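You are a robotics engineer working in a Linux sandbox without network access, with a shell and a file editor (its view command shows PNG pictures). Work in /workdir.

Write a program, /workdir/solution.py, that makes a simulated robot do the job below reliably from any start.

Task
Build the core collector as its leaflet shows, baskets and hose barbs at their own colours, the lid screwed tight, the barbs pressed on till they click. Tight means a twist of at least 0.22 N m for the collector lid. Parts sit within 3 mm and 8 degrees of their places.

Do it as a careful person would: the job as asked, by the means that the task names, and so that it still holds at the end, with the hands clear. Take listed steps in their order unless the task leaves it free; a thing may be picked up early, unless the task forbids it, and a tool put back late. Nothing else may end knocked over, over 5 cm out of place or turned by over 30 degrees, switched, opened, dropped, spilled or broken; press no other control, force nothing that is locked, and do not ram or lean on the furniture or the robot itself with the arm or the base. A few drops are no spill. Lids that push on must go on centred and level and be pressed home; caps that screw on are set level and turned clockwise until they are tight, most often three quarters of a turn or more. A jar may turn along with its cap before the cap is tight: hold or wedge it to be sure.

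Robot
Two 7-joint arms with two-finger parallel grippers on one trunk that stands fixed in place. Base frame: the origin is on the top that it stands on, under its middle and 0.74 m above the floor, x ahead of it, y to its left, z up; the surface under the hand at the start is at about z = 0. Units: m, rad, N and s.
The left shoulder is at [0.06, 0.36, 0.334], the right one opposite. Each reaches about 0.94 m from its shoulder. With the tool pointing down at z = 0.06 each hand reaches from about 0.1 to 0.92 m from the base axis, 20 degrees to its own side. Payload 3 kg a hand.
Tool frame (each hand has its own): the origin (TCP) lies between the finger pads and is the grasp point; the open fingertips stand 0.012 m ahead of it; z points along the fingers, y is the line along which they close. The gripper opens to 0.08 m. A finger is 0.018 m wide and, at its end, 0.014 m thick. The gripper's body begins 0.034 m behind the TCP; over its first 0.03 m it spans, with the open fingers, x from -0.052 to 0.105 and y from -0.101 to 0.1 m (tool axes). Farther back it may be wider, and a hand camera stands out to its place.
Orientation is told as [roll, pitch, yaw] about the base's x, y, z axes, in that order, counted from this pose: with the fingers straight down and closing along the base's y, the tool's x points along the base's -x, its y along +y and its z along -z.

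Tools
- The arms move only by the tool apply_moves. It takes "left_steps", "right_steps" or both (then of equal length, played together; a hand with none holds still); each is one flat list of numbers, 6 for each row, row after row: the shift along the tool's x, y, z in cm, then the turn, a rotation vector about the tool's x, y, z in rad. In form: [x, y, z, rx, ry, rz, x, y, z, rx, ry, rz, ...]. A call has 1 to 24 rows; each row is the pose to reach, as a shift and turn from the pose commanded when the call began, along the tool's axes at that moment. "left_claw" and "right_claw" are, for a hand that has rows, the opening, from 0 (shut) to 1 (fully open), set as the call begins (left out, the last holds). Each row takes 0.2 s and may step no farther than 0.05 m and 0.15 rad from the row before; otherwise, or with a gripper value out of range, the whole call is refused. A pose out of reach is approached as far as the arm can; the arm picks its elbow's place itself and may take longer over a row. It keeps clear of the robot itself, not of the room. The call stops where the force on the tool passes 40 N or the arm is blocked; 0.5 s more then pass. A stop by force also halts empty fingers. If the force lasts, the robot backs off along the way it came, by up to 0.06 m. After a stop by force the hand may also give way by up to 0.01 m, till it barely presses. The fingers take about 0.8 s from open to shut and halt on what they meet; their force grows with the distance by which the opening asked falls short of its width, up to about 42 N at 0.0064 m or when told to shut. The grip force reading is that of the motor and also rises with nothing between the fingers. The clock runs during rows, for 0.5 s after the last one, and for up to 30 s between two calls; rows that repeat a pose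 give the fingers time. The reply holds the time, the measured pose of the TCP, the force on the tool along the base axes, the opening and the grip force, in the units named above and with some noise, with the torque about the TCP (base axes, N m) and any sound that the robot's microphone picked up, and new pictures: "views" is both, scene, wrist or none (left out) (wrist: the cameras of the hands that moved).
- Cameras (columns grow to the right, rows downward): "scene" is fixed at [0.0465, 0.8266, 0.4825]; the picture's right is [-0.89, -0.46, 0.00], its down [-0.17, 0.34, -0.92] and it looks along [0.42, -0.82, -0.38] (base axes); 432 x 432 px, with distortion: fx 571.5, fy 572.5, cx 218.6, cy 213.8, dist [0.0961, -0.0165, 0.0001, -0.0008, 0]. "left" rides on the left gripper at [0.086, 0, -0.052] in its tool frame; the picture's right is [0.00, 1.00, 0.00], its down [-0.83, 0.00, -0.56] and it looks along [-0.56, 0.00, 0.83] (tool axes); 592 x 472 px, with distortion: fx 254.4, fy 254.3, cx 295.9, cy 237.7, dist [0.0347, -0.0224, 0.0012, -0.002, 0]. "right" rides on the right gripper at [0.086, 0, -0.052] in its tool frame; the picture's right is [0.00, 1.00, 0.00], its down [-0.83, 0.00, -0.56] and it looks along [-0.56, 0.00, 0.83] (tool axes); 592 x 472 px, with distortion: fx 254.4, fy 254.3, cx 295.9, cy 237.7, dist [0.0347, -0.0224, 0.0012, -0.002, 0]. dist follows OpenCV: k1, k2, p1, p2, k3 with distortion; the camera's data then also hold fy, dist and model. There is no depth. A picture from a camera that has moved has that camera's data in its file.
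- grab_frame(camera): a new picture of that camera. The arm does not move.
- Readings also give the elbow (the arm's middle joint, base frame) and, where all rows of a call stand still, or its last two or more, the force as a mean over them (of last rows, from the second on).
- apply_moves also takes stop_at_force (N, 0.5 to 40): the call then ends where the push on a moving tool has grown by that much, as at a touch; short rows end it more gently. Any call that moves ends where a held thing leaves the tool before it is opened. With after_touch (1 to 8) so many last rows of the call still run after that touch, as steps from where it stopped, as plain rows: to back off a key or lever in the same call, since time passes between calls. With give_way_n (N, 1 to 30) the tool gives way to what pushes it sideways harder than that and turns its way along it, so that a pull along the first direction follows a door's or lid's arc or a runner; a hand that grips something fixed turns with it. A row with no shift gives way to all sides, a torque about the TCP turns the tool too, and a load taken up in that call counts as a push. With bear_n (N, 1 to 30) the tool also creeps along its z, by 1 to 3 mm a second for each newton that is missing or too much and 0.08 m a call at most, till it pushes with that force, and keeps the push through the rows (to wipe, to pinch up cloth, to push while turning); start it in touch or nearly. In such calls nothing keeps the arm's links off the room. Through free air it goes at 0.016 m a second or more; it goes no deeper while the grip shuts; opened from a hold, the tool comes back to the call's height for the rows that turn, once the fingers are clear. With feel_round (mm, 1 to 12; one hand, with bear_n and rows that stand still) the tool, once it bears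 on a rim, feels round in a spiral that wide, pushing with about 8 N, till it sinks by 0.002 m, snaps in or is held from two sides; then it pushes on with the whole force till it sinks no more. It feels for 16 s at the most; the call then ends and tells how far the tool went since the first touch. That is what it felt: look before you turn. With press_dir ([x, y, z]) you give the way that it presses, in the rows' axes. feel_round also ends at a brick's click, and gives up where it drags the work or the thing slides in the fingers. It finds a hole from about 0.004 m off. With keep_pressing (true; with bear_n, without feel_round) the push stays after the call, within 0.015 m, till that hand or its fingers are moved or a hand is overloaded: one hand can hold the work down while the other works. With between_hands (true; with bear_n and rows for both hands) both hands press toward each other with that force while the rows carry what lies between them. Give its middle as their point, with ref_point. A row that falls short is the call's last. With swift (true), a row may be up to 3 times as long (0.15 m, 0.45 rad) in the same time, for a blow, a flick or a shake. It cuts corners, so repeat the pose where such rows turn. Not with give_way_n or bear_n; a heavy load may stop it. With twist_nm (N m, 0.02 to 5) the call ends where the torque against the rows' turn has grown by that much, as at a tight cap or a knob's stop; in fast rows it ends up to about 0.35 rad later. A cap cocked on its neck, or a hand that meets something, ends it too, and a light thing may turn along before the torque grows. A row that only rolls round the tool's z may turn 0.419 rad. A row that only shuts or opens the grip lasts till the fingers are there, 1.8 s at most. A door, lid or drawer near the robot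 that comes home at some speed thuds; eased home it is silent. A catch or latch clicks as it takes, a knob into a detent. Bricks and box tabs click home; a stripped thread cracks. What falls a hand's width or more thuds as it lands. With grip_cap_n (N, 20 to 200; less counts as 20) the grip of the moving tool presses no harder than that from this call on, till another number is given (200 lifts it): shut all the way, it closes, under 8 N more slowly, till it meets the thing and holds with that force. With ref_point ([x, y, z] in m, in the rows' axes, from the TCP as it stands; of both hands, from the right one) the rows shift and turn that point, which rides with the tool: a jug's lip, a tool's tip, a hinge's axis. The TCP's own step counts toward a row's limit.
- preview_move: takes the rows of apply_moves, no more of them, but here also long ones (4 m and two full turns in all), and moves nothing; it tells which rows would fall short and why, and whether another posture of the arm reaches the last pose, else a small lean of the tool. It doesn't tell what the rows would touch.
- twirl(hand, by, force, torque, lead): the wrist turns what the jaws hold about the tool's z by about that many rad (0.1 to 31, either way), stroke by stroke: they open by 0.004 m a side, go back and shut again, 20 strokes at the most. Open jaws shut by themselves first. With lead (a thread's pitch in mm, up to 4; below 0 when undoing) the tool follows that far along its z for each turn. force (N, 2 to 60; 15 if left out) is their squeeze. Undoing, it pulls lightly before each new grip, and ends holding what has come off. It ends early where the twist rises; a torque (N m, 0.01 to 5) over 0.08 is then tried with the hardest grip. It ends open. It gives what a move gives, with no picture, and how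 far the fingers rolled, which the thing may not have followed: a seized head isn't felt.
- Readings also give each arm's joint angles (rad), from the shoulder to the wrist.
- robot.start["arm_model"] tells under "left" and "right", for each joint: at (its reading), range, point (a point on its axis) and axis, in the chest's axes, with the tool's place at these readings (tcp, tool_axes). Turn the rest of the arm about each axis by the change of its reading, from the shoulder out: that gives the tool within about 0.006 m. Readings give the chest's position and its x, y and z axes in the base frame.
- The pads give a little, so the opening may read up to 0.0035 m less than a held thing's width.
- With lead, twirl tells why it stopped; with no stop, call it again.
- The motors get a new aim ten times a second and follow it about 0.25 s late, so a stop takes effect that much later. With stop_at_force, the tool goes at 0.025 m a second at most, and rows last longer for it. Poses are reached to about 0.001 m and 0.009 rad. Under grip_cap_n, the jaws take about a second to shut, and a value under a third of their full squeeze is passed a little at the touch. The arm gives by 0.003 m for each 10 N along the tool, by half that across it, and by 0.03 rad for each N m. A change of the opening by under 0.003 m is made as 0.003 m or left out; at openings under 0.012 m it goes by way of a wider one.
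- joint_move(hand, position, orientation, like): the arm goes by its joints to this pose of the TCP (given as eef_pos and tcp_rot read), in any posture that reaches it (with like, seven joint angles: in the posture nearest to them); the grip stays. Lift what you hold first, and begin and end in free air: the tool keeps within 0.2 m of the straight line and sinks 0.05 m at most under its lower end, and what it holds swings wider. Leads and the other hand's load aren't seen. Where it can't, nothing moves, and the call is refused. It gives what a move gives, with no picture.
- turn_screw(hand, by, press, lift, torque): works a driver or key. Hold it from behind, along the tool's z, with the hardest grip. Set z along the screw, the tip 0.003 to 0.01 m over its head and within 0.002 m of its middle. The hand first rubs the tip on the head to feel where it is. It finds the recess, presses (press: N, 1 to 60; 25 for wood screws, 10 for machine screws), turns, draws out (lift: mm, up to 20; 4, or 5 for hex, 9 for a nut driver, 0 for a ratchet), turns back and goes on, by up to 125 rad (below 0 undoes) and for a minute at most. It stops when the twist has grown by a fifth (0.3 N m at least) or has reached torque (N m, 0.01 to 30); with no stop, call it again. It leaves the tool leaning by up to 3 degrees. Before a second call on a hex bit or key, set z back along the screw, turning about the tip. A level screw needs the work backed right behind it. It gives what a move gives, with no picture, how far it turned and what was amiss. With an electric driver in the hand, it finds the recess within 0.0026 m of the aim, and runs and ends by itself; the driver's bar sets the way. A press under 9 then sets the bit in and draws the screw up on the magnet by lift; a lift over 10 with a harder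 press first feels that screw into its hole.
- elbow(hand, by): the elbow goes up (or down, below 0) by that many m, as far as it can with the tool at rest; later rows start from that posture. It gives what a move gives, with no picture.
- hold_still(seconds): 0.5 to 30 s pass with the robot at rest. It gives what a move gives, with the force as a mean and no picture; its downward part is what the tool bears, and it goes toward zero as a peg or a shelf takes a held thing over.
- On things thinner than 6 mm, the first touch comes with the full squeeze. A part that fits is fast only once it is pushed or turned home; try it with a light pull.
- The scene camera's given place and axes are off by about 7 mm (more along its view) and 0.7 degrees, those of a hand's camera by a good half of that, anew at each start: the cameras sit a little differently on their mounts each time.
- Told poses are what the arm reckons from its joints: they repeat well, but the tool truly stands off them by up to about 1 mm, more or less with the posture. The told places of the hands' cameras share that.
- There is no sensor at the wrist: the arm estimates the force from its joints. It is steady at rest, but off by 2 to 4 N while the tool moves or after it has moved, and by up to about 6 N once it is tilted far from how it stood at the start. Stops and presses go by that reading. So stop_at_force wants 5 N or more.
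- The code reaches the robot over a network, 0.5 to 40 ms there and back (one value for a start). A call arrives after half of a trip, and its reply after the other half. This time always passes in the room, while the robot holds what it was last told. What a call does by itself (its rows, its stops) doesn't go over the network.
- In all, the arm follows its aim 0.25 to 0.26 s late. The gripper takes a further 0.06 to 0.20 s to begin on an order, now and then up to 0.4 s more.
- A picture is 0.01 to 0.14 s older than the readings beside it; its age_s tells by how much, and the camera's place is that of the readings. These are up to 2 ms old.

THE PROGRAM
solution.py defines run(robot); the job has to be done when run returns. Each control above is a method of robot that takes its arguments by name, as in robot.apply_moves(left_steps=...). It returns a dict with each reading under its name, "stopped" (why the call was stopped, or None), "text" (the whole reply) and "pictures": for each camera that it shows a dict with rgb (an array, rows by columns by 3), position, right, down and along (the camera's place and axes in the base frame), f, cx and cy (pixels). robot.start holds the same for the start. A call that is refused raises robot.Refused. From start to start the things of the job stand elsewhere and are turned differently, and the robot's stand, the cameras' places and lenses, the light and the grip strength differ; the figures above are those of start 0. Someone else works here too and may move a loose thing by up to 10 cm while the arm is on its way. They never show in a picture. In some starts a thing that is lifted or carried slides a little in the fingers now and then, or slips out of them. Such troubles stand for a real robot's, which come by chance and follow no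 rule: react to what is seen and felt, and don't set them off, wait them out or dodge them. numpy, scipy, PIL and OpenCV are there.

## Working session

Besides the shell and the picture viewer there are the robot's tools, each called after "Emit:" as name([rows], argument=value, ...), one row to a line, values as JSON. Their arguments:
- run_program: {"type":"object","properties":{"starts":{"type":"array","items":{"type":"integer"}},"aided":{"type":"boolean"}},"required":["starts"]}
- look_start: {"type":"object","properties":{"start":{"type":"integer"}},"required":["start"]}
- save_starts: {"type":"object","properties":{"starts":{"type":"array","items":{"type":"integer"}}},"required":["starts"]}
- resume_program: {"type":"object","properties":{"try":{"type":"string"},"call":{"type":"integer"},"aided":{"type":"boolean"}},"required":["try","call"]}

Start 0 reads:
t: 0.0
left_eef_pos: [0.5291, 0.2305, 0.2974]
left_tcp_rot: [0.0, 0.0, 0.003]
left_ft_force: [0.0, 0.0, 0.0]
left_moment: [0.0, 0.0, 0.0]
left_width: 0.0801
left_grasp_force: 0.0
left_joint angles: [0.175, -0.141, 0.093, 2.327, 0.017, 0.958, 0.26]
left_elbow: [0.095, 0.346, 0.6579]
right_eef_pos: [0.4921, -0.1926, 0.3419]
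right_tcp_rot: [0.0, 0.0, -0.002]
right_ft_force: [0.0, 0.0, 0.0]
right_moment: [0.0, 0.0, 0.0]
right_width: 0.0801
right_grasp_force: 0.1
right_joint angles: [0.223, -0.262, 0.138, 2.33, 0.04, 1.07, 0.339]
right_elbow: [0.055, -0.35, 0.66]
chest position: [-0.0, 0.0001, 0.3341]
chest axes: [[1.0, 0.0, 0.0], [0.0, 1.0, 0.0], [0.0, 0.0, 1.0]]
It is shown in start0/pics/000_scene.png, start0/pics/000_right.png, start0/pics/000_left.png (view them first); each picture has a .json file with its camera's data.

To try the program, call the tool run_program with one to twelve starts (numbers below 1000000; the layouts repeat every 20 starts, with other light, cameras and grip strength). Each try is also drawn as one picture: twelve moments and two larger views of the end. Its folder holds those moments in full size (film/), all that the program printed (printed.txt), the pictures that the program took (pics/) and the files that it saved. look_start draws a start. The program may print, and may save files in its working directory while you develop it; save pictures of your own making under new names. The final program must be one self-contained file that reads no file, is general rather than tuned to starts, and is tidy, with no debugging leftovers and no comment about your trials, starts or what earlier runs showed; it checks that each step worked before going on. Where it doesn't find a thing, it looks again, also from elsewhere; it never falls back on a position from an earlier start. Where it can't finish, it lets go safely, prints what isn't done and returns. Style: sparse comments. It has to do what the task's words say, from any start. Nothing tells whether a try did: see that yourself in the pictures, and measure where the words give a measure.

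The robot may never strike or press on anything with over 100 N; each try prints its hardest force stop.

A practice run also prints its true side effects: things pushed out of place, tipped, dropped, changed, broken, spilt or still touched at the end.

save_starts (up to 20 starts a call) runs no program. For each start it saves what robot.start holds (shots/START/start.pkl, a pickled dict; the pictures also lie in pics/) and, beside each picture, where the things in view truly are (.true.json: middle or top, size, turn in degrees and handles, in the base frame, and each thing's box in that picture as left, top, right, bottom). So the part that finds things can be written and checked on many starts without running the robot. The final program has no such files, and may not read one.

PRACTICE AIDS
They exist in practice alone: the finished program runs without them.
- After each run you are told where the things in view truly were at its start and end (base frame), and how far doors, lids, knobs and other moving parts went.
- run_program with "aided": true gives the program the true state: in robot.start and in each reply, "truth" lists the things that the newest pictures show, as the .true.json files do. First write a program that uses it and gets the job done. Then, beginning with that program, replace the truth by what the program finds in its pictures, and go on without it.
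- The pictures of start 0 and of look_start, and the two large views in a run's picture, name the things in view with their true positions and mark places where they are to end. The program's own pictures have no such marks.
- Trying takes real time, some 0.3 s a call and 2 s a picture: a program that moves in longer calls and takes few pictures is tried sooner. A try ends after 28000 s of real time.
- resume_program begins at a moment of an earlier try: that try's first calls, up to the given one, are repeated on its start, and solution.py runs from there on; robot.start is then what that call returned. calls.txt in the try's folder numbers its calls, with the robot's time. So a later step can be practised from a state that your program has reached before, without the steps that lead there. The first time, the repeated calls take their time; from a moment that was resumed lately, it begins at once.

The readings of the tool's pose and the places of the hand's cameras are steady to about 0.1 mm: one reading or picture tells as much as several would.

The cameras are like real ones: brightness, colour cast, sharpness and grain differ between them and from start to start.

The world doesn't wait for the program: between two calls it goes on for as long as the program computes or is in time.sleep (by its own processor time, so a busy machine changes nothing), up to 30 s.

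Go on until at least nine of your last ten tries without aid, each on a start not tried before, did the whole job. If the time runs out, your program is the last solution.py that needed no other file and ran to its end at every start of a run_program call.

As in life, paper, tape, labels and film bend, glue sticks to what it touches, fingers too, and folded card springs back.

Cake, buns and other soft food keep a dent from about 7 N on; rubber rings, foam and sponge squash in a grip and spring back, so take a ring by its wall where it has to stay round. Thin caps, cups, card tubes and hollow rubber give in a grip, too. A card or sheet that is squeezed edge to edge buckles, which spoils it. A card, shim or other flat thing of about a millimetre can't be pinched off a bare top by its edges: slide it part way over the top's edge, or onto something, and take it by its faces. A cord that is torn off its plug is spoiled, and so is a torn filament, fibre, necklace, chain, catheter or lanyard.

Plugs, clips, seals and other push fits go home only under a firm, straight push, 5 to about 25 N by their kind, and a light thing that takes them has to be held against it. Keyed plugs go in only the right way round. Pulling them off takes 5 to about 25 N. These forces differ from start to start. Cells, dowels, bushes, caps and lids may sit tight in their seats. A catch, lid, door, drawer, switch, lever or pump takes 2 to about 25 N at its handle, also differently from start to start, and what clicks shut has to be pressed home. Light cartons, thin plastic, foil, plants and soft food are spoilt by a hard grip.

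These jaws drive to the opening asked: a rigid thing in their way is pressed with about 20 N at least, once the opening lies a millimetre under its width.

```bash
cd /workdir; ls -laR . | head -50; nproc; free -g; python3 --version; python3 -c "import cv2, scipy, numpy; print(cv2.__version__, scipy.__version__, numpy.__version__)"; cat start0/pics/*.json
```

```text
.:
total 16
drwxr-xr-x  4 agent agent 4096 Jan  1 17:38 .
drwxr-xr-x 22 root  root  4096 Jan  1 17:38 ..
drwxr-xr-x  2 agent agent 4096 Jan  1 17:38 pics
drwxr-xr-x  3 agent agent 4096 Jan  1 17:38 start0

./pics:
total 8
drwxr-xr-x 2 agent agent 4096 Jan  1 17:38 .
drwxr-xr-x 4 agent agent 4096 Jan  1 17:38 ..

./start0:
total 12
drwxr-xr-x 3 agent agent 4096 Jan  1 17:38 .
drwxr-xr-x 4 agent agent 4096 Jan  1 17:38 ..
drwxr-xr-x 2 agent agent 4096 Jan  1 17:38 pics

./start0/pics:
total 1076
drwxr-xr-x 2 agent agent   4096 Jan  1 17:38 .
drwxr-xr-x 3 agent agent   4096 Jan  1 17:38 ..
-rw-r--r-- 1 agent agent    272 Jan  1  1970 000_left.json
-rw-r--r-- 1 agent agent 393412 Jan  1  1970 000_left.png
-rw-r--r-- 1 agent agent    273 Jan  1  1970 000_right.json
-rw-r--r-- 1 agent agent 403061 Jan  1  1970 000_right.png
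-rw-r--r-- 1 agent agent    278 Jan  1  1970 000_scene.json
-rw-r--r-- 1 agent agent 277606 Jan  1  1970 000_scene.png
2
               total        used        free      shared  buff/cache   available
Mem:               3           0           3           0           0           3
Swap:              0           0           0
Python 3.13.15
4.12.0 1.16.1 2.3.5
{"position": [0.443, 0.231, 0.3492], "right": [-0.0033, 1.0, -0.0014], "down": [0.8269, 0.0035, 0.5624], "along": [0.5624, 0.0008, -0.8269], "f": 254.4, "cx": 295.9, "cy": 237.7, "fy": 254.3, "dist": [0.0347, -0.0224, 0.0012, -0.002, 0], "model": "radial", "age_s": 0.099}{"position": [0.4066, -0.1913, 0.3946], "right": [0.001, 1.0, -0.0001], "down": [0.8258, -0.0008, 0.564], "along": [0.564, -0.0007, -0.8258], "f": 254.4, "cx": 295.9, "cy": 237.7, "fy": 254.3, "dist": [0.0347, -0.0224, 0.0012, -0.002, 0], "model": "radial", "age_s": 0.084}{"position": [0.0465, 0.8266, 0.4825], "right": [-0.8901, -0.4558, 0.0], "down": [-0.1738, 0.3393, -0.9245], "along": [0.4214, -0.8228, -0.3812], "f": 571.5, "cx": 218.6, "cy": 213.8, "fy": 572.5, "dist": [0.0961, -0.0165, 0.0001, -0.0008, 0], "model": "radial", "age_s": 0.087}
```

View /workdir/start0/pics/000_scene.png

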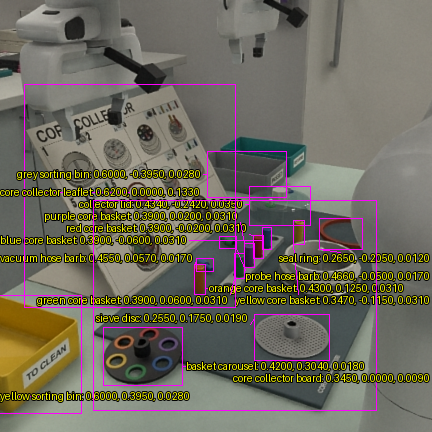

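View /workdir/start0/pics/000_right.png

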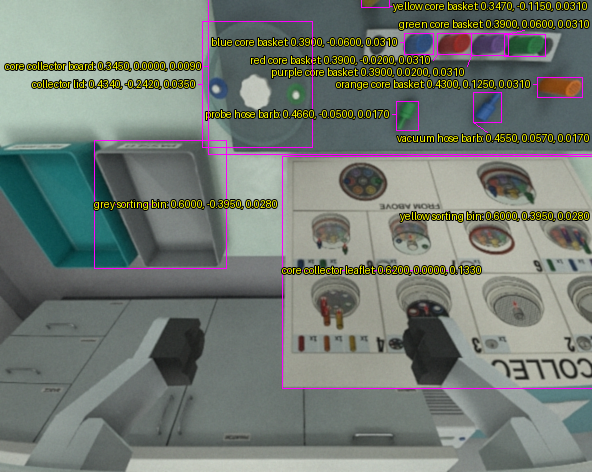

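View /workdir/start0/pics/000_left.png

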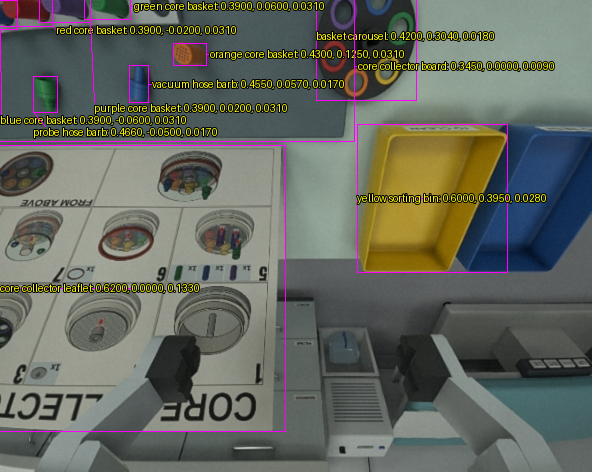

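Emit:
save_starts(starts=[0,1,2,3,4,5,6,7,8,9,10,11,12,13,14,15,16,17,18,19])

```text
shots/0: start.pkl, pics/000_scene.true.json, pics/000_right.true.json, pics/000_left.true.json
shots/1: start.pkl, pics/000_scene.true.json, pics/000_right.true.json, pics/000_left.true.json
shots/2: start.pkl, pics/000_scene.true.json, pics/000_right.true.json, pics/000_left.true.json
shots/3: start.pkl, pics/000_scene.true.json, pics/000_right.true.json, pics/000_left.true.json
shots/4: start.pkl, pics/000_scene.true.json, pics/000_right.true.json, pics/000_left.true.json
shots/5: start.pkl, pics/000_scene.true.json, pics/000_right.true.json, pics/000_left.true.json
shots/6: start.pkl, pics/000_scene.true.json, pics/000_right.true.json, pics/000_left.true.json
shots/7: start.pkl, pics/000_scene.true.json, pics/000_right.true.json, pics/000_left.true.json
shots/8: start.pkl, pics/000_scene.true.json, pics/000_right.true.json, pics/000_left.true.json
shots/9: start.pkl, pics/000_scene.true.json, pics/000_right.true.json, pics/000_left.true.json
shots/10: start.pkl, pics/000_scene.true.json, pics/000_right.true.json, pics/000_left.true.json
shots/11: start.pkl, pics/000_scene.true.json, pics/000_right.true.json, pics/000_left.true.json
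shots/12: start.pkl, pics/000_scene.true.json, pics/000_right.true.json, pics/000_left.true.json
shots/13: start.pkl, pics/000_scene.true.json, pics/000_right.true.json, pics/000_left.true.json
shots/14: start.pkl, pics/000_scene.true.json, pics/000_right.true.json, pics/000_left.true.json
shots/15: start.pkl, pics/000_scene.true.json, pics/000_right.true.json, pics/000_left.true.json
shots/16: start.pkl, pics/000_scene.true.json, pics/000_right.true.json, pics/000_left.true.json
shots/17: start.pkl, pics/000_scene.true.json, pics/000_right.true.json, pics/000_left.true.json
shots/18: start.pkl, pics/000_scene.true.json, pics/000_right.true.json, pics/000_left.true.json
shots/19: start.pkl, pics/000_scene.true.json, pics/000_right.true.json, pics/000_left.true.json
```

```bash
cd /workdir; ls -R shots/0; cat shots/0/pics/000_scene.true.json; echo; python3 -c "
import pickle
d=pickle.load(open('shots/0/start.pkl','rb'))
for k,v in d.items():
    if k=='pictures':
        for c,p in v.items(): print(c,{a:(b if a!='rgb' else b.shape) for a,b in p.items()})
    else: print(k,repr(v))
"
```

```text
shots/0:
pics
start.pkl

shots/0/pics:
000_left.json
000_left.png
000_left.true.json
000_right.json
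000_right.png
000_right.true.json
000_scene.json
000_scene.png
000_scene.true.json
{"time_s": 0.0, "things": [{"name": "sieve disc", "centre": [0.255, 0.175, 0.019], "size": [0.105, 0.105, 0.022], "yaw": 149.0, "tilt": 0, "foot_top_z": [0.008, 0.03], "box": [254, 314, 329, 360]}, {"name": "basket carousel", "centre": [0.42, 0.304, 0.018], "size": [0.105, 0.105, 0.023], "yaw": -71.0, "tilt": 7, "foot_top_z": [-0.002, 0.037], "box": [103, 327, 182, 385]}, {"name": "red core basket", "centre": [0.39, -0.02, 0.031], "size": [0.017, 0.017, 0.046], "yaw": -90.0, "tilt": 0, "foot_top_z": [0.008, 0.054], "box": [253, 235, 263, 258]}, {"name": "orange core basket", "centre": [0.43, 0.125, 0.031], "size": [0.017, 0.017, 0.046], "yaw": -114.0, "tilt": 0, "foot_top_z": [0.008, 0.054], "box": [194, 264, 205, 294]}, {"name": "yellow core basket", "centre": [0.347, -0.115, 0.031], "size": [0.017, 0.017, 0.046], "yaw": -74.0, "tilt": 0, "foot_top_z": [0.008, 0.054], "box": [293, 220, 304, 244]}, {"name": "green core basket", "centre": [0.39, 0.06, 0.031], "size": [0.017, 0.017, 0.046], "yaw": -90.0, "tilt": 0, "foot_top_z": [0.008, 0.054], "box": [234, 253, 244, 278]}, {"name": "blue core basket", "centre": [0.39, -0.06, 0.031], "size": [0.017, 0.017, 0.046], "yaw": -90.0, "tilt": 0, "foot_top_z": [0.008, 0.054], "box": [262, 227, 271, 249]}, {"name": "purple core basket", "centre": [0.39, 0.02, 0.031], "size": [0.017, 0.017, 0.046], "yaw": -90.0, "tilt": 0, "foot_top_z": [0.008, 0.054], "box": [244, 243, 254, 267]}, {"name": "seal ring", "centre": [0.265, -0.205, 0.012], "size": [0.131, 0.131, 0.008], "yaw": -90.0, "tilt": 0, "foot_top_z": [0.008, 0.016], "box": [319, 218, 362, 249]}, {"name": "collector lid", "centre": [0.434, -0.242, 0.035], "size": [0.129, 0.129, 0.054], "yaw": -94.0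, "tilt": 0, "foot_top_z": [0.008, 0.062], "box": [249, 186, 310, 225]}, {"name": "vacuum hose barb", "centre": [0.455, 0.057, 0.017], "size": [0.017, 0.017, 0.033], "yaw": 159.0, "tilt": 90, "foot_top_z": [0.008, 0.025], "box": [196, 258, 213, 271]}, {"name": "probe hose barb", "centre": [0.466, -0.05, 0.017], "size": [0.017, 0.017, 0.033], "yaw": -19.0, "tilt": 90, "foot_top_z": [0.008, 0.025], "box": [219, 236, 236, 248]}, {"name": "core collector leaflet", "centre": [0.62, 0.0, 0.133], "size": [0.42, 0.193, 0.265], "yaw": -90.0, "tilt": 0, "foot_top_z": [0.0, 0.265], "box": [24, 84, 235, 307]}, {"name": "yellow sorting bin", "centre": [0.6, 0.395, 0.028], "size": [0.13, 0.2, 0.055], "yaw": -90.0, "tilt": 0, "foot_top_z": [0.0, 0.055], "box": [-3, 295, 81, 413]}, {"name": "grey sorting bin", "centre": [0.6, -0.395, 0.028], "size": [0.13, 0.2, 0.055], "yaw": -90.0, "tilt": 0, "foot_top_z": [0.0, 0.055], "box": [207, 151, 286, 197]}, {"name": "core collector board", "centre": [0.345, 0.0, 0.009], "size": [0.58, 0.34, 0.017], "yaw": -90.0, "tilt": 0, "foot_top_z": [0.0, 0.017], "box": [93, 200, 376, 410]}]}
stopped None
text 't: 0.0\nleft_eef_pos: [0.5291, 0.2305, 0.2974]\nleft_tcp_rot: [0.0, 0.0, 0.003]\nleft_ft_force: [0.0, 0.0, 0.0]\nleft_moment: [0.0, 0.0, 0.0]\nleft_width: 0.0801\nleft_grasp_force: 0.0\nleft_joint angles: [0.175, -0.141, 0.093, 2.327, 0.017, 0.958, 0.26]\nleft_elbow: [0.095, 0.346, 0.6579]\nright_eef_pos: [0.4921, -0.1926, 0.3419]\nright_tcp_rot: [0.0, 0.0, -0.002]\nright_ft_force: [0.0, 0.0, 0.0]\nright_moment: [0.0, 0.0, 0.0]\nright_width: 0.0801\nright_grasp_force: 0.1\nright_joint angles: [0.223, -0.262, 0.138, 2.33, 0.04, 1.07, 0.339]\nright_elbow: [0.055, -0.35, 0.66]\nchest position: [-0.0, 0.0001, 0.3341]\nchest axes: [[1.0, 0.0, 0.0], [0.0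, 1.0, 0.0], [0.0, 0.0, 1.0]]'
t 0.0
left_eef_pos [0.5291, 0.2305, 0.2974]
left_tcp_rot [0.0, 0.0, 0.003]
left_ft_force [0.0, 0.0, 0.0]
left_moment [0.0, 0.0, 0.0]
left_width 0.0801
left_grasp_force 0.0
left_joint angles [0.175, -0.141, 0.093, 2.327, 0.017, 0.958, 0.26]
left_elbow [0.095, 0.346, 0.6579]
right_eef_pos [0.4921, -0.1926, 0.3419]
right_tcp_rot [0.0, 0.0, -0.002]
right_ft_force [0.0, 0.0, 0.0]
right_moment [0.0, 0.0, 0.0]
right_width 0.0801
right_grasp_force 0.1
right_joint angles [0.223, -0.262, 0.138, 2.33, 0.04, 1.07, 0.339]
right_elbow [0.055, -0.35, 0.66]
chest position [-0.0, 0.0001, 0.3341]
chest axes [[1.0, 0.0, 0.0], [0.0, 1.0, 0.0], [0.0, 0.0, 1.0]]
scene {'position': array([0.0465, 0.8266, 0.4825]), 'right': array([-0.8901, -0.4558,  0.    ]), 'down': array([-0.1738,  0.3393, -0.9245]), 'along': array([ 0.4214, -0.8228, -0.3812]), 'f': 571.5, 'cx': 218.6, 'cy': 213.8, 'fy': 572.5, 'dist': array([ 0.0961, -0.0165,  0.0001, -0.0008,  0.    ]), 'model': 'radial', 'age_s': 0.087, 'rgb': (432, 432, 3)}
right {'position': array([ 0.4066, -0.1913,  0.3946]), 'right': array([ 1.e-03,  1.e+00, -1.e-04]), 'down': array([ 8.258e-01, -8.000e-04,  5.640e-01]), 'along': array([ 5.640e-01, -7.000e-04, -8.258e-01]), 'f': 254.4, 'cx': 295.9, 'cy': 237.7, 'fy': 254.3, 'dist': array([ 0.0347, -0.0224,  0.0012, -0.002 ,  0.    ]), 'model': 'radial', 'age_s': 0.084, 'rgb': (472, 592, 3)}
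left {'position': array([0.443 , 0.231 , 0.3492]), 'right': array([-0.0033,  1.    , -0.0014]), 'down': array([0.8269, 0.0035, 0.5624]), 'along': array([ 5.624e-01,  8.000e-04, -8.269e-01]), 'f': 254.4, 'cx': 295.9, 'cy': 237.7, 'fy': 254.3, 'dist': array([ 0.0347, -0.0224,  0.0012, -0.002 ,  0.    ]), 'model': 'radial', 'age_s': 0.099, 'rgb': (472, 592, 3)}
arm_model {'left': {'at': [0.17506, -0.14155, 0.09215, 2.32565, 0.0171, 0.95731, 0.25936], 'range': [[-2.86234, 2.86234], [-1.72788, 1.72788], [-2.86234, 2.86234], [0.10472, 3.03687], [-2.86234, 2.86234], [-0.57596, 3.12414], [-3.64774, 2.07694]], 'point': [[0.06, 0.36, 0.0], [0.06, 0.36, 0.0], [0.0161, 0.3678, 0.3129], [0.0948, 0.3461, 0.3245], [0.444, 0.253, 0.1707], [0.444, 0.253, 0.1707], [0.5291, 0.2306, 0.0637]], 'axis': [[0.0, 0.0, -1.0], [0.1741, 0.9847, 0.0], [0.139, -0.0246, -0.99], [0.2631, 0.9647, 0.013], [-0.7906, 0.2078, 0.576], [0.2536, 0.9673, -0.001], [0.0007, 0.0009, 1.0]], 'slides': [False, False, False, False, False, False, False], 'tcp': [0.529, 0.2305, -0.0363], 'tool_axes': [[-1.0, -0.003, 0.0007], [-0.003, 1.0, -0.0009], [-0.0007, -0.0009, -1.0]]}, 'right': {'at': [0.22358, -0.2618, 0.13771, 2.32967, 0.04067, 1.07076, 0.33807], 'range': [[-2.86234, 2.86234], [-1.72788, 1.72788], [-2.86234, 2.86234], [0.10472, 3.03687], [-2.86234, 2.86234], [-0.57596, 3.12414], [-3.64774, 2.07694]], 'point': [[0.06, -0.36, 0.0], [0.06, -0.36, 0.0], [-0.0197, -0.3781, 0.3053], [0.0547, -0.3496, 0.3264], [0.409, -0.2218, 0.215], [0.409, -0.2218, 0.215], [0.4921, -0.1927, 0.108]], 'axis': [[0.0, 0.0, 1.0], [-0.2217, 0.9751, 0.0], [-0.2523, -0.0574, 0.9659], [-0.3489, 0.9365, -0.0355], [0.8285, 0.2905, -0.4787], [-0.3308, 0.9437, 0.0001], [0.0008, 0.0004, -1.0]], 'slides': [False, False, False, False, False, False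, False], 'tcp': [0.4922, -0.1926, 0.008], 'tool_axes': [[-1.0, 0.0009, -0.0008], [0.0009, 1.0, 0.0004], [0.0008, 0.0004, -1.0]]}}
```

```bash
cd /workdir; python3 -c "
import json,glob
for s in range(20):
    th={}
    for c in ['scene','left','right']:
        for t in json.load(open(f'shots/{s}/pics/000_{c}.true.json'))['things']:
            th[t['name']]=t
    print('---',s)
    for n in sorted(th):
        t=th[n]
        print('  %-26s'%n,t['centre'],t['size'],t['yaw'],t['tilt'],t['foot_top_z'],{k:v for k,v in t.items() if k not in ('name','centre','size','yaw','tilt','foot_top_z','box')} or '')
" | head -200
```

```text
--- 0
  basket carousel            [0.42, 0.304, 0.018] [0.105, 0.105, 0.023] -71.0 7 [-0.002, 0.037] 
  blue core basket           [0.39, -0.06, 0.031] [0.017, 0.017, 0.046] -90.0 0 [0.008, 0.054] 
  collector lid              [0.434, -0.242, 0.035] [0.129, 0.129, 0.054] -94.0 0 [0.008, 0.062] 
  core collector board       [0.345, 0.0, 0.009] [0.58, 0.34, 0.017] -90.0 0 [0.0, 0.017] 
  core collector leaflet     [0.62, 0.0, 0.133] [0.42, 0.193, 0.265] -90.0 0 [0.0, 0.265] 
  green core basket          [0.39, 0.06, 0.031] [0.017, 0.017, 0.046] -90.0 0 [0.008, 0.054] 
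  grey sorting bin           [0.6, -0.395, 0.028] [0.13, 0.2, 0.055] -90.0 0 [0.0, 0.055] 
  orange core basket         [0.43, 0.125, 0.031] [0.017, 0.017, 0.046] -114.0 0 [0.008, 0.054] 
  probe hose barb            [0.466, -0.05, 0.017] [0.017, 0.017, 0.033] -19.0 90 [0.008, 0.025] 
  purple core basket         [0.39, 0.02, 0.031] [0.017, 0.017, 0.046] -90.0 0 [0.008, 0.054] 
  red core basket            [0.39, -0.02, 0.031] [0.017, 0.017, 0.046] -90.0 0 [0.008, 0.054] 
  seal ring                  [0.265, -0.205, 0.012] [0.131, 0.131, 0.008] -90.0 0 [0.008, 0.016] 
  sieve disc                 [0.255, 0.175, 0.019] [0.105, 0.105, 0.022] 149.0 0 [0.008, 0.03] 
  vacuum hose barb           [0.455, 0.057, 0.017] [0.017, 0.017, 0.033] 159.0 90 [0.008, 0.025] 
  yellow core basket         [0.347, -0.115, 0.031] [0.017, 0.017, 0.046] -74.0 0 [0.008, 0.054] 
  yellow sorting bin         [0.6, 0.395, 0.028] [0.13, 0.2, 0.055] -90.0 0 [0.0, 0.055] 
--- 1
  basket carousel            [0.407, 0.237, 0.02] [0.105, 0.105, 0.023] -82.0 0 [0.008, 0.031] 
  blue core basket           [0.39, -0.06, 0.031] [0.017, 0.017, 0.046] -90.0 0 [0.008, 0.054] 
  blue sorting bin           [0.6, 0.55, 0.028] [0.13, 0.2, 0.055] -90.0 0 [0.0, 0.055] 
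  collector lid              [0.425, -0.205, 0.035] [0.129, 0.129, 0.054] -90.0 0 [0.008, 0.062] 
  core collector leaflet     [0.62, 0.0, 0.133] [0.42, 0.193, 0.265] -90.0 0 [0.0, 0.265] 
  green core basket          [0.39, 0.06, 0.031] [0.017, 0.017, 0.046] -90.0 0 [0.008, 0.054] 
  grey sorting bin           [0.6, -0.395, 0.028] [0.13, 0.2, 0.055] -90.0 0 [0.0, 0.055] 
  orange core basket         [0.422, 0.107, 0.031] [0.017, 0.017, 0.046] 47.0 0 [0.008, 0.054] 
  probe hose barb            [0.45, -0.03, 0.025] [0.017, 0.017, 0.033] -90.0 0 [0.008, 0.041] 
  purple core basket         [0.39, 0.02, 0.031] [0.017, 0.017, 0.046] -90.0 0 [0.008, 0.054] 
  red core basket            [0.39, -0.02, 0.031] [0.017, 0.017, 0.046] -90.0 0 [0.008, 0.054] 
  seal ring                  [0.265, -0.205, 0.012] [0.131, 0.131, 0.008] -90.0 0 [0.008, 0.016] 
  sieve disc                 [0.242, 0.153, 0.019] [0.105, 0.105, 0.022] 157.0 0 [0.008, 0.03] 
  vacuum hose barb           [0.45, 0.03, 0.025] [0.017, 0.017, 0.033] -90.0 0 [0.008, 0.041] 
  yellow core basket         [0.433, -0.114, 0.031] [0.017, 0.017, 0.046] -132.0 0 [0.008, 0.054] 
  yellow sorting bin         [0.6, 0.395, 0.028] [0.13, 0.2, 0.055] -90.0 0 [0.0, 0.055] 
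--- 2
  basket carousel            [0.405, 0.299, 0.018] [0.105, 0.105, 0.023] 38.0 8 [-0.003, 0.04] 
  blue core basket           [0.39, -0.06, 0.031] [0.017, 0.017, 0.046] -90.0 0 [0.008, 0.054] 
  collector lid              [0.432, -0.173, 0.035] [0.129, 0.129, 0.054] 180.0 0 [0.008, 0.062] 
  core collector board       [0.345, 0.0, 0.009] [0.58, 0.34, 0.017] -90.0 0 [0.0, 0.017] 
  core collector leaflet     [0.62, 0.0, 0.133] [0.42, 0.193, 0.265] -90.0 0 [0.0, 0.265] 
  green core basket          [0.39, 0.06, 0.031] [0.017, 0.017, 0.046] -90.0 0 [0.008, 0.054] 
  grey sorting bin           [0.6, -0.395, 0.028] [0.13, 0.2, 0.055] -90.0 0 [0.0, 0.055] 
  orange core basket         [0.385, 0.165, 0.031] [0.017, 0.017, 0.046] -116.0 0 [0.008, 0.054] 
  probe hose barb            [0.455, -0.053, 0.016] [0.017, 0.017, 0.033] -146.0 90 [0.006, 0.027] 
  purple core basket         [0.39, 0.02, 0.031] [0.017, 0.017, 0.046] -90.0 0 [0.008, 0.054] 
  red core basket            [0.39, -0.02, 0.031] [0.017, 0.017, 0.046] -90.0 0 [0.008, 0.054] 
  seal ring                  [0.265, -0.205, 0.012] [0.131, 0.131, 0.008] -90.0 0 [0.008, 0.016] 
  sieve disc                 [0.239, 0.217, 0.019] [0.105, 0.105, 0.022] -111.0 0 [0.008, 0.03] 
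  vacuum hose barb           [0.429, 0.016, 0.016] [0.017, 0.017, 0.033] -65.0 90 [0.006, 0.027] 
  yellow core basket         [0.32, -0.092, 0.031] [0.017, 0.017, 0.046] 162.0 0 [0.008, 0.054] 
  yellow sorting bin         [0.6, 0.395, 0.028] [0.13, 0.2, 0.055] -90.0 0 [0.0, 0.055] 
--- 3
  basket carousel            [0.415, 0.215, 0.02] [0.105, 0.105, 0.023] -55.0 0 [0.008, 0.031] 
  blue core basket           [0.39, -0.06, 0.031] [0.017, 0.017, 0.046] -90.0 0 [0.008, 0.054] 
  collector lid              [0.425, -0.205, 0.035] [0.129, 0.129, 0.054] -90.0 0 [0.008, 0.062] 
  core collector leaflet     [0.62, 0.0, 0.133] [0.42, 0.193, 0.265] -90.0 0 [0.0, 0.265] 
  green core basket          [0.39, 0.06, 0.031] [0.017, 0.017, 0.046] -90.0 0 [0.008, 0.054] 
  grey sorting bin           [0.6, -0.395, 0.028] [0.13, 0.2, 0.055] -90.0 0 [0.0, 0.055] 
  orange core basket         [0.39, 0.1, 0.031] [0.017, 0.017, 0.046] -90.0 0 [0.008, 0.054] 
  probe hose barb            [0.45, -0.03, 0.025] [0.017, 0.017, 0.033] -90.0 0 [0.008, 0.041] 
  purple core basket         [0.39, 0.02, 0.031] [0.017, 0.017, 0.046] -90.0 0 [0.008, 0.054] 
  red core basket            [0.39, -0.02, 0.031] [0.017, 0.017, 0.046] -90.0 0 [0.008, 0.054] 
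  seal ring                  [0.27, -0.168, 0.012] [0.131, 0.131, 0.008] -102.0 0 [0.008, 0.016] 
  sieve disc                 [0.259, 0.178, 0.019] [0.105, 0.105, 0.022] -66.0 0 [0.008, 0.03] 
  teal sorting bin           [0.6, -0.55, 0.028] [0.13, 0.2, 0.055] -90.0 0 [0.0, 0.055] 
  vacuum hose barb           [0.45, 0.03, 0.025] [0.017, 0.017, 0.033] -90.0 0 [0.008, 0.041] 
  yellow core basket         [0.433, -0.105, 0.031] [0.017, 0.017, 0.046] 97.0 0 [0.008, 0.054] 
  yellow sorting bin         [0.6, 0.395, 0.028] [0.13, 0.2, 0.055] -90.0 0 [0.0, 0.055] 
--- 4
  basket carousel            [0.415, 0.215, 0.02] [0.105, 0.105, 0.023] -55.0 0 [0.008, 0.031] 
  blue core basket           [0.39, -0.06, 0.031] [0.017, 0.017, 0.046] -90.0 0 [0.008, 0.054] 
  collector lid              [0.425, -0.205, 0.035] [0.129, 0.129, 0.054] -90.0 0 [0.008, 0.062] 
  core collector board       [0.345, 0.0, 0.009] [0.58, 0.34, 0.017] -90.0 0 [0.0, 0.017] 
  core collector leaflet     [0.62, 0.0, 0.133] [0.42, 0.193, 0.265] -90.0 0 [0.0, 0.265] 
  green core basket          [0.39, 0.06, 0.031] [0.017, 0.017, 0.046] -90.0 0 [0.008, 0.054] 
  grey sorting bin           [0.6, -0.395, 0.028] [0.13, 0.2, 0.055] -90.0 0 [0.0, 0.055] 
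  orange core basket         [0.431, 0.113, 0.031] [0.017, 0.017, 0.046] -54.0 0 [0.008, 0.054] 
  probe hose barb            [0.453, -0.005, 0.017] [0.017, 0.017, 0.033] -43.0 90 [0.008, 0.025] 
  purple core basket         [0.39, 0.02, 0.031] [0.017, 0.017, 0.046] -90.0 0 [0.008, 0.054] 
  red core basket            [0.39, -0.02, 0.031] [0.017, 0.017, 0.046] -90.0 0 [0.008, 0.054] 
  seal ring                  [0.265, -0.205, 0.012] [0.131, 0.131, 0.008] -90.0 0 [0.008, 0.016] 
  sieve disc                 [0.184, 0.257, 0.019] [0.105, 0.105, 0.022] -179.0 0 [0.008, 0.03] 
  vacuum hose barb           [0.45, 0.03, 0.025] [0.017, 0.017, 0.033] -90.0 0 [0.008, 0.041] 
  yellow core basket         [0.337, -0.105, 0.031] [0.017, 0.017, 0.046] -106.0 0 [0.008, 0.054] 
  yellow sorting bin         [0.6, 0.395, 0.028] [0.13, 0.2, 0.055] -90.0 0 [0.0, 0.055] 
--- 5
  basket carousel            [0.392, 0.252, 0.02] [0.105, 0.105, 0.023] -87.0 0 [0.008, 0.031] 
  blue core basket           [0.303, -0.042, 0.031] [0.017, 0.017, 0.046] -86.0 0 [0.008, 0.054] 
  collector lid              [0.418, -0.175, 0.035] [0.129, 0.129, 0.054] 100.0 0 [0.008, 0.062] 
  core collector board       [0.345, 0.05, 0.009] [0.58, 0.34, 0.017] -90.0 0 [0.0, 0.017] 
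  core collector leaflet     [0.62, 0.05, 0.133] [0.42, 0.193, 0.265] -90.0 0 [0.0, 0.265] 
  green core basket          [0.39, 0.11, 0.031] [0.017, 0.017, 0.046] -90.0 0 [0.008, 0.054] 
  grey sorting bin           [0.6, -0.345, 0.028] [0.13, 0.2, 0.055] -90.0 0 [0.0, 0.055] 
  orange core basket         [0.328, 0.161, 0.031] [0.017, 0.017, 0.046] -102.0 0 [0.008, 0.054] 
  probe hose barb            [0.442, -0.007, 0.017] [0.017, 0.017, 0.033] -34.0 90 [0.008, 0.025] 
  purple core basket         [0.39, 0.07, 0.031] [0.017, 0.017, 0.046] -90.0 0 [0.008, 0.054] 
  red core basket            [0.39, 0.03, 0.031] [0.017, 0.017, 0.046] -90.0 0 [0.008, 0.054] 
  seal ring                  [0.265, -0.155, 0.012] [0.131, 0.131, 0.008] -90.0 0 [0.008, 0.016] 
  sieve disc                 [0.238, 0.277, 0.019] [0.105, 0.105, 0.022] 31.0 0 [0.008, 0.03] 
  vacuum hose barb           [0.435, 0.109, 0.017] [0.017, 0.017, 0.033] 163.0 90 [0.008, 0.025] 
  yellow core basket         [0.341, -0.069, 0.031] [0.017, 0.017, 0.046] -178.0 0 [0.008, 0.054] 
  yellow sorting bin         [0.6, 0.445, 0.028] [0.13, 0.2, 0.055] -90.0 0 [0.0, 0.055] 
--- 6
  basket carousel            [0.398, 0.275, 0.02] [0.105, 0.105, 0.023] -162.0 0 [0.008, 0.031] 
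  blue core basket           [0.39, -0.01, 0.031] [0.017, 0.017, 0.046] -90.0 0 [0.008, 0.054] 
  collector cup              [0.27, 0.05, 0.038] [0.136, 0.136, 0.06] -90.0 0 [0.008, 0.068] 
  collector lid              [0.425, -0.155, 0.035] [0.129, 0.129, 0.054] -90.0 0 [0.008, 0.062] 
  core collector board       [0.345, 0.05, 0.009] [0.58, 0.34, 0.017] -90.0 0 [0.0, 0.017] 
  core collector leaflet     [0.62, 0.05, 0.133] [0.42, 0.193, 0.265] -90.0 0 [0.0, 0.265] 
  green core basket          [0.39, 0.11, 0.031] [0.017, 0.017, 0.046] -90.0 0 [0.008, 0.054] 
  grey sorting bin           [0.6, -0.345, 0.028] [0.13, 0.2, 0.055] -90.0 0 [0.0, 0.055] 
  orange core basket         [0.351, 0.159, 0.031] [0.017, 0.017, 0.046] 85.0 0 [0.008, 0.054] 
  probe hose barb            [0.431, 0.048, 0.017] [0.017, 0.017, 0.033] 171.0 90 [0.008, 0.025] 
  purple core basket         [0.39, 0.07, 0.031] [0.017, 0.017, 0.046] -90.0 0 [0.008, 0.054] 
  red core basket            [0.39, 0.03, 0.031] [0.017, 0.017, 0.046] -90.0 0 [0.008, 0.054] 
  sieve disc                 [0.231, 0.207, 0.019] [0.105, 0.105, 0.022] -176.0 0 [0.008, 0.03] 
  vacuum hose barb           [0.455, 0.108, 0.017] [0.017, 0.017, 0.033] 160.0 90 [0.008, 0.025] 
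  yellow core basket         [0.283, -0.062, 0.031] [0.017, 0.017, 0.046] -96.0 0 [0.008, 0.054] 
  yellow sorting bin         [0.6, 0.445, 0.028] [0.13, 0.2, 0.055] -90.0 0 [0.0, 0.055] 
--- 7
  basket carousel            [0.364, 0.286, 0.02] [0.105, 0.105, 0.023] 26.0 0 [0.008, 0.031] 
  blue core basket           [0.34, -0.06, 0.031] [0.017, 0.017, 0.046] -90.0 0 [0.008, 0.054] 
  collector lid              [0.375, -0.205, 0.035] [0.129, 0.129, 0.054] -90.0 0 [0.008, 0.062] 
  core collector board       [0.295, 0.0, 0.009] [0.58, 0.34, 0.017] -90.0 0 [0.0, 0.017] 
  core collector leaflet     [0.57, 0.0, 0.133] [0.42, 0.193, 0.265] -90.0 0 [0.0, 0.265] 
  green core basket          [0.34, 0.06, 0.031] [0.017, 0.017, 0.046] -90.0 0 [0.008, 0.054] 
  grey sorting bin           [0.55, -0.395, 0.028] [0.13, 0.2, 0.055] -90.0 0 [0.0, 0.055] 
  orange core basket         [0.356, 0.17, 0.031] [0.017, 0.017, 0.046] -157.0 0 [0.008, 0.054] 
  probe hose barb            [0.372, -0.046, 0.017] [0.017, 0.017, 0.033] -163.0 90 [0.008, 0.025] 
  purple core basket         [0.34, 0.02, 0.031] [0.017, 0.017, 0.046] -90.0 0 [0.008, 0.054] 
  red core basket            [0.34, -0.02, 0.031] [0.017, 0.017, 0.046] -90.0 0 [0.008, 0.054] 
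  seal ring                  [0.215, -0.205, 0.012] [0.131, 0.131, 0.008] -90.0 0 [0.008, 0.016] 
  sieve disc                 [0.172, 0.229, 0.019] [0.105, 0.105, 0.022] -5.0 0 [0.008, 0.03] 
  vacuum hose barb           [0.4, 0.03, 0.025] [0.017, 0.017, 0.033] -90.0 0 [0.008, 0.041] 
  yellow core basket         [0.272, -0.113, 0.031] [0.017, 0.017, 0.046] 127.0 0 [0.008, 0.054] 
  yellow sorting bin         [0.55, 0.395, 0.028] [0.13, 0.2, 0.055] -90.0 0 [0.0, 0.055] 
--- 8
  basket carousel            [0.402, 0.188, 0.02] [0.105, 0.105, 0.023] -63.0 0 [0.008, 0.031] 
  blue core basket           [0.39, -0.16, 0.031] [0.017, 0.017, 0.046] -90.0 0 [0.008, 0.054] 
  collector lid              [0.425, -0.305, 0.035] [0.129, 0.129, 0.054] -90.0 0 [0.008, 0.062] 
  core collector board       [0.345, -0.1, 0.009] [0.58, 0.34, 0.017] -90.0 0 [0.0, 0.017] 
  core collector leaflet     [0.622, -0.073, 0.133] [0.42, 0.193, 0.265] -90.0 0 [0.0, 0.265] 
  green core basket          [0.39, -0.04, 0.031] [0.017, 0.017, 0.046] -90.0 0 [0.008, 0.054] 
  grey sorting bin           [0.6, -0.495, 0.028] [0.13, 0.2, 0.055] -90.0 0 [0.0, 0.055] 
  orange core basket         [0.302, -0.003, 0.031] [0.017, 0.017, 0.046] -163.0 0 [0.008, 0.054] 
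  probe hose barb            [0.459, -0.122, 0.017] [0.017, 0.017, 0.033] 136.0 90 [0.008, 0.025] 
  purple core basket         [0.39, -0.08, 0.031] [0.017, 0.017, 0.046] -90.0 0 [0.008, 0.054] 
  red core basket            [0.39, -0.12, 0.031] [0.017, 0.017, 0.046] -90.0 0 [0.008, 0.054] 
  seal ring                  [0.265, -0.305, 0.012] [0.131, 0.131, 0.008] -90.0 0 [0.008, 0.016] 
  sieve disc                 [0.179, 0.163, 0.019] [0.105, 0.105, 0.022] 92.0 0 [0.008, 0.03] 
  vacuum hose barb           [0.437, -0.043, 0.017] [0.017, 0.017, 0.033] -172.0 90 [0.008, 0.025] 
  yellow core basket         [0.39, -0.2, 0.031] [0.017, 0.017, 0.046] -90.0 0 [0.008, 0.054] 
  yellow sorting bin         [0.6, 0.295, 0.028] [0.13, 0.2, 0.055] -90.0 0 [0.0, 0.055] 
--- 9
  basket carousel            [0.408, 0.308, 0.02] [0.105, 0.105, 0.023] -9.0 0 [0.008, 0.031] 
  blue core basket           [0.39, -0.01, 0.031] [0.017, 0.017, 0.046] -90.0 0 [0.008, 0.054] 
  collector lid              [0.438, -0.145, 0.035] [0.129, 0.129, 0.054] -179.0 0 [0.008, 0.062] 
  core collector board       [0.345, 0.05, 0.009] [0.58, 0.34, 0.017] -90.0 0 [0.0, 0.017] 
  core collector leaflet     [0.62, 0.05, 0.133] [0.42, 0.193, 0.265] -90.0 0 [0.0, 0.265] 
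  green core basket          [0.416, 0.11, 0.031] [0.017, 0.017, 0.046] 91.0 0 [0.008, 0.054] 
  grey sorting bin           [0.6, -0.345, 0.028] [0.13, 0.2, 0.055] -90.0 0 [0.0, 0.055] 
  orange core basket         [0.366, 0.123, 0.031] [0.017, 0.017, 0.046] -122.0 0 [0.008, 0.054] 
  probe hose barb            [0.45, 0.041, 0.017] [0.017, 0.017, 0.033] 69.0 90 [0.008, 0.025] 
  purple core basket         [0.39, 0.07, 0.031] [0.017, 0.017, 0.046] -90.0 0 [0.008, 0.054] 
  red core basket            [0.39, 0.03, 0.031] [0.017, 0.017, 0.046] -90.0 0 [0.008, 0.054] 
  seal ring                  [0.25, -0.112, 0.012] [0.131, 0.131, 0.008] 176.0 0 [0.008, 0.016] 
  sieve disc                 [0.259, 0.244, 0.019] [0.105, 0.105, 0.022] -74.0 0 [0.008, 0.03] 
  vacuum hose barb           [0.45, 0.08, 0.025] [0.017, 0.017, 0.033] -90.0 0 [0.008, 0.041] 
  yellow core basket         [0.428, -0.038, 0.031] [0.017, 0.017, 0.046] 114.0 0 [0.008, 0.054] 
  yellow sorting bin         [0.6, 0.445, 0.028] [0.13, 0.2, 0.055] -90.0 0 [0.0, 0.055] 
--- 10
  basket carousel            [0.415, 0.165, 0.02] [0.105, 0.105, 0.023] -55.0 0 [0.008, 0.031] 
  blue core basket           [0.362, -0.112, 0.031] [0.017, 0.017, 0.046] 68.0 0 [0.008, 0.054] 
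  collector lid              [0.397, -0.266, 0.035] [0.129, 0.129, 0.054] -99.0 0 [0.008, 0.062] 
  core collector board       [0.345, -0.05, 0.009] [0.58, 0.34, 0.017] -90.0 0 [0.0, 0.017] 
  core collector leaflet     [0.62, -0.05, 0.133] [0.42, 0.193, 0.265] -90.0 0 [0.0, 0.265] 
  green core basket          [0.39, 0.01, 0.031] [0.017, 0.017, 0.046] -90.0 0 [0.008, 0.054] 
  grey sorting bin           [0.6, -0.445, 0.028] [0.13, 0.2, 0.055] -90.0 0 [0.0, 0.055] 
  orange core basket         [0.39, 0.05, 0.031] [0.017, 0.017, 0.046] -90.0 0 [0.008, 0.054] 
  probe hose barb            [0.45, -0.08, 0.025] [0.017, 0.017, 0.033] -90.0 0 [0.008, 0.041] 
  purple core basket         [0.39, -0.03, 0.031] [0.017, 0.017, 0.046] -90.0 0 [0.008, 0.054] 
  red core basket            [0.39, -0.07, 0.031] [0.017, 0.017, 0.046] -90.0 0 [0.008, 0.054] 
  seal ring                  [0.229, -0.244, 0.012] [0.131, 0.131, 0.008] 0.0 0 [0.008, 0.016] 
  sieve disc                 [0.253, 0.202, 0.019] [0.105, 0.105, 0.022] -123.0 0 [0.008, 0.03] 
  vacuum hose barb           [0.423, -0.046, 0.017] [0.017, 0.017, 0.033] -175.0 90 [0.008, 0.025] 
  yellow core basket         [0.39, -0.15, 0.031] [0.017, 0.017, 0.046] -90.0 0 [0.008, 0.054] 
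  yellow sorting bin         [0.6, 0.345, 0.028] [0.13, 0.2, 0.055] -90.0 0 [0.0, 0.055] 
--- 11
  basket carousel            [0.448, 0.268, 0.02] [0.105, 0.105, 0.023] -89.0 0 [0.008, 0.031] 
  blue core basket           [0.39, -0.01, 0.031] [0.017, 0.017, 0.046] -90.0 0 [0.008, 0.054] 
  blue sorting bin           [0.6, 0.6, 0.028] [0.13, 0.2, 0.055] -90.0 0 [0.0, 0.055] 
  collector lid              [0.425, -0.155, 0.035] [0.129, 0.129, 0.054] -90.0 0 [0.008, 0.062] 
  core collector board       [0.345, 0.05, 0.009] [0.58, 0.34, 0.017] -90.0 0 [0.0, 0.017] 
  core collector leaflet     [0.62, 0.05, 0.133] [0.42, 0.193, 0.265] -90.0 0 [0.0, 0.265] 
  green core basket          [0.39, 0.11, 0.031] [0.017, 0.017, 0.046] -90.0 0 [0.008, 0.054] 
  orange core basket         [0.284, 0.169, 0.031] [0.017, 0.017, 0.046] 38.0 0 [0.008, 0.054] 
  probe hose barb            [0.45, 0.02, 0.025] [0.017, 0.017, 0.033] -90.0 0 [0.008, 0.041] 
  purple core basket         [0.39, 0.07, 0.031] [0.017, 0.017, 0.046] -90.0 0 [0.008, 0.054] 
  red core basket            [0.39, 0.03, 0.031] [0.017, 0.017, 0.046] -90.0 0 [0.008, 0.054] 
  seal ring                  [0.265, -0.155, 0.012] [0.131, 0.131, 0.008] -90.0 0 [0.008, 0.016] Exception ignored on flushing sys.stdout:
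BrokenPipeError: [Errno 32] Broken pipe
```

```bash
cd /workdir; mkdir -p v; python3 -c "
import cv2,numpy as np
ims=[cv2.imread(f'shots/{s}/pics/000_scene.png') for s in range(20)]
rows=[np.hstack(ims[i*4:i*4+4]) for i in range(5)]
cv2.imwrite('v/a.png',np.vstack(rows[:3]))
cv2.imwrite('v/b.png',np.vstack(rows[3:]))
"
```

```text
(no output)
```

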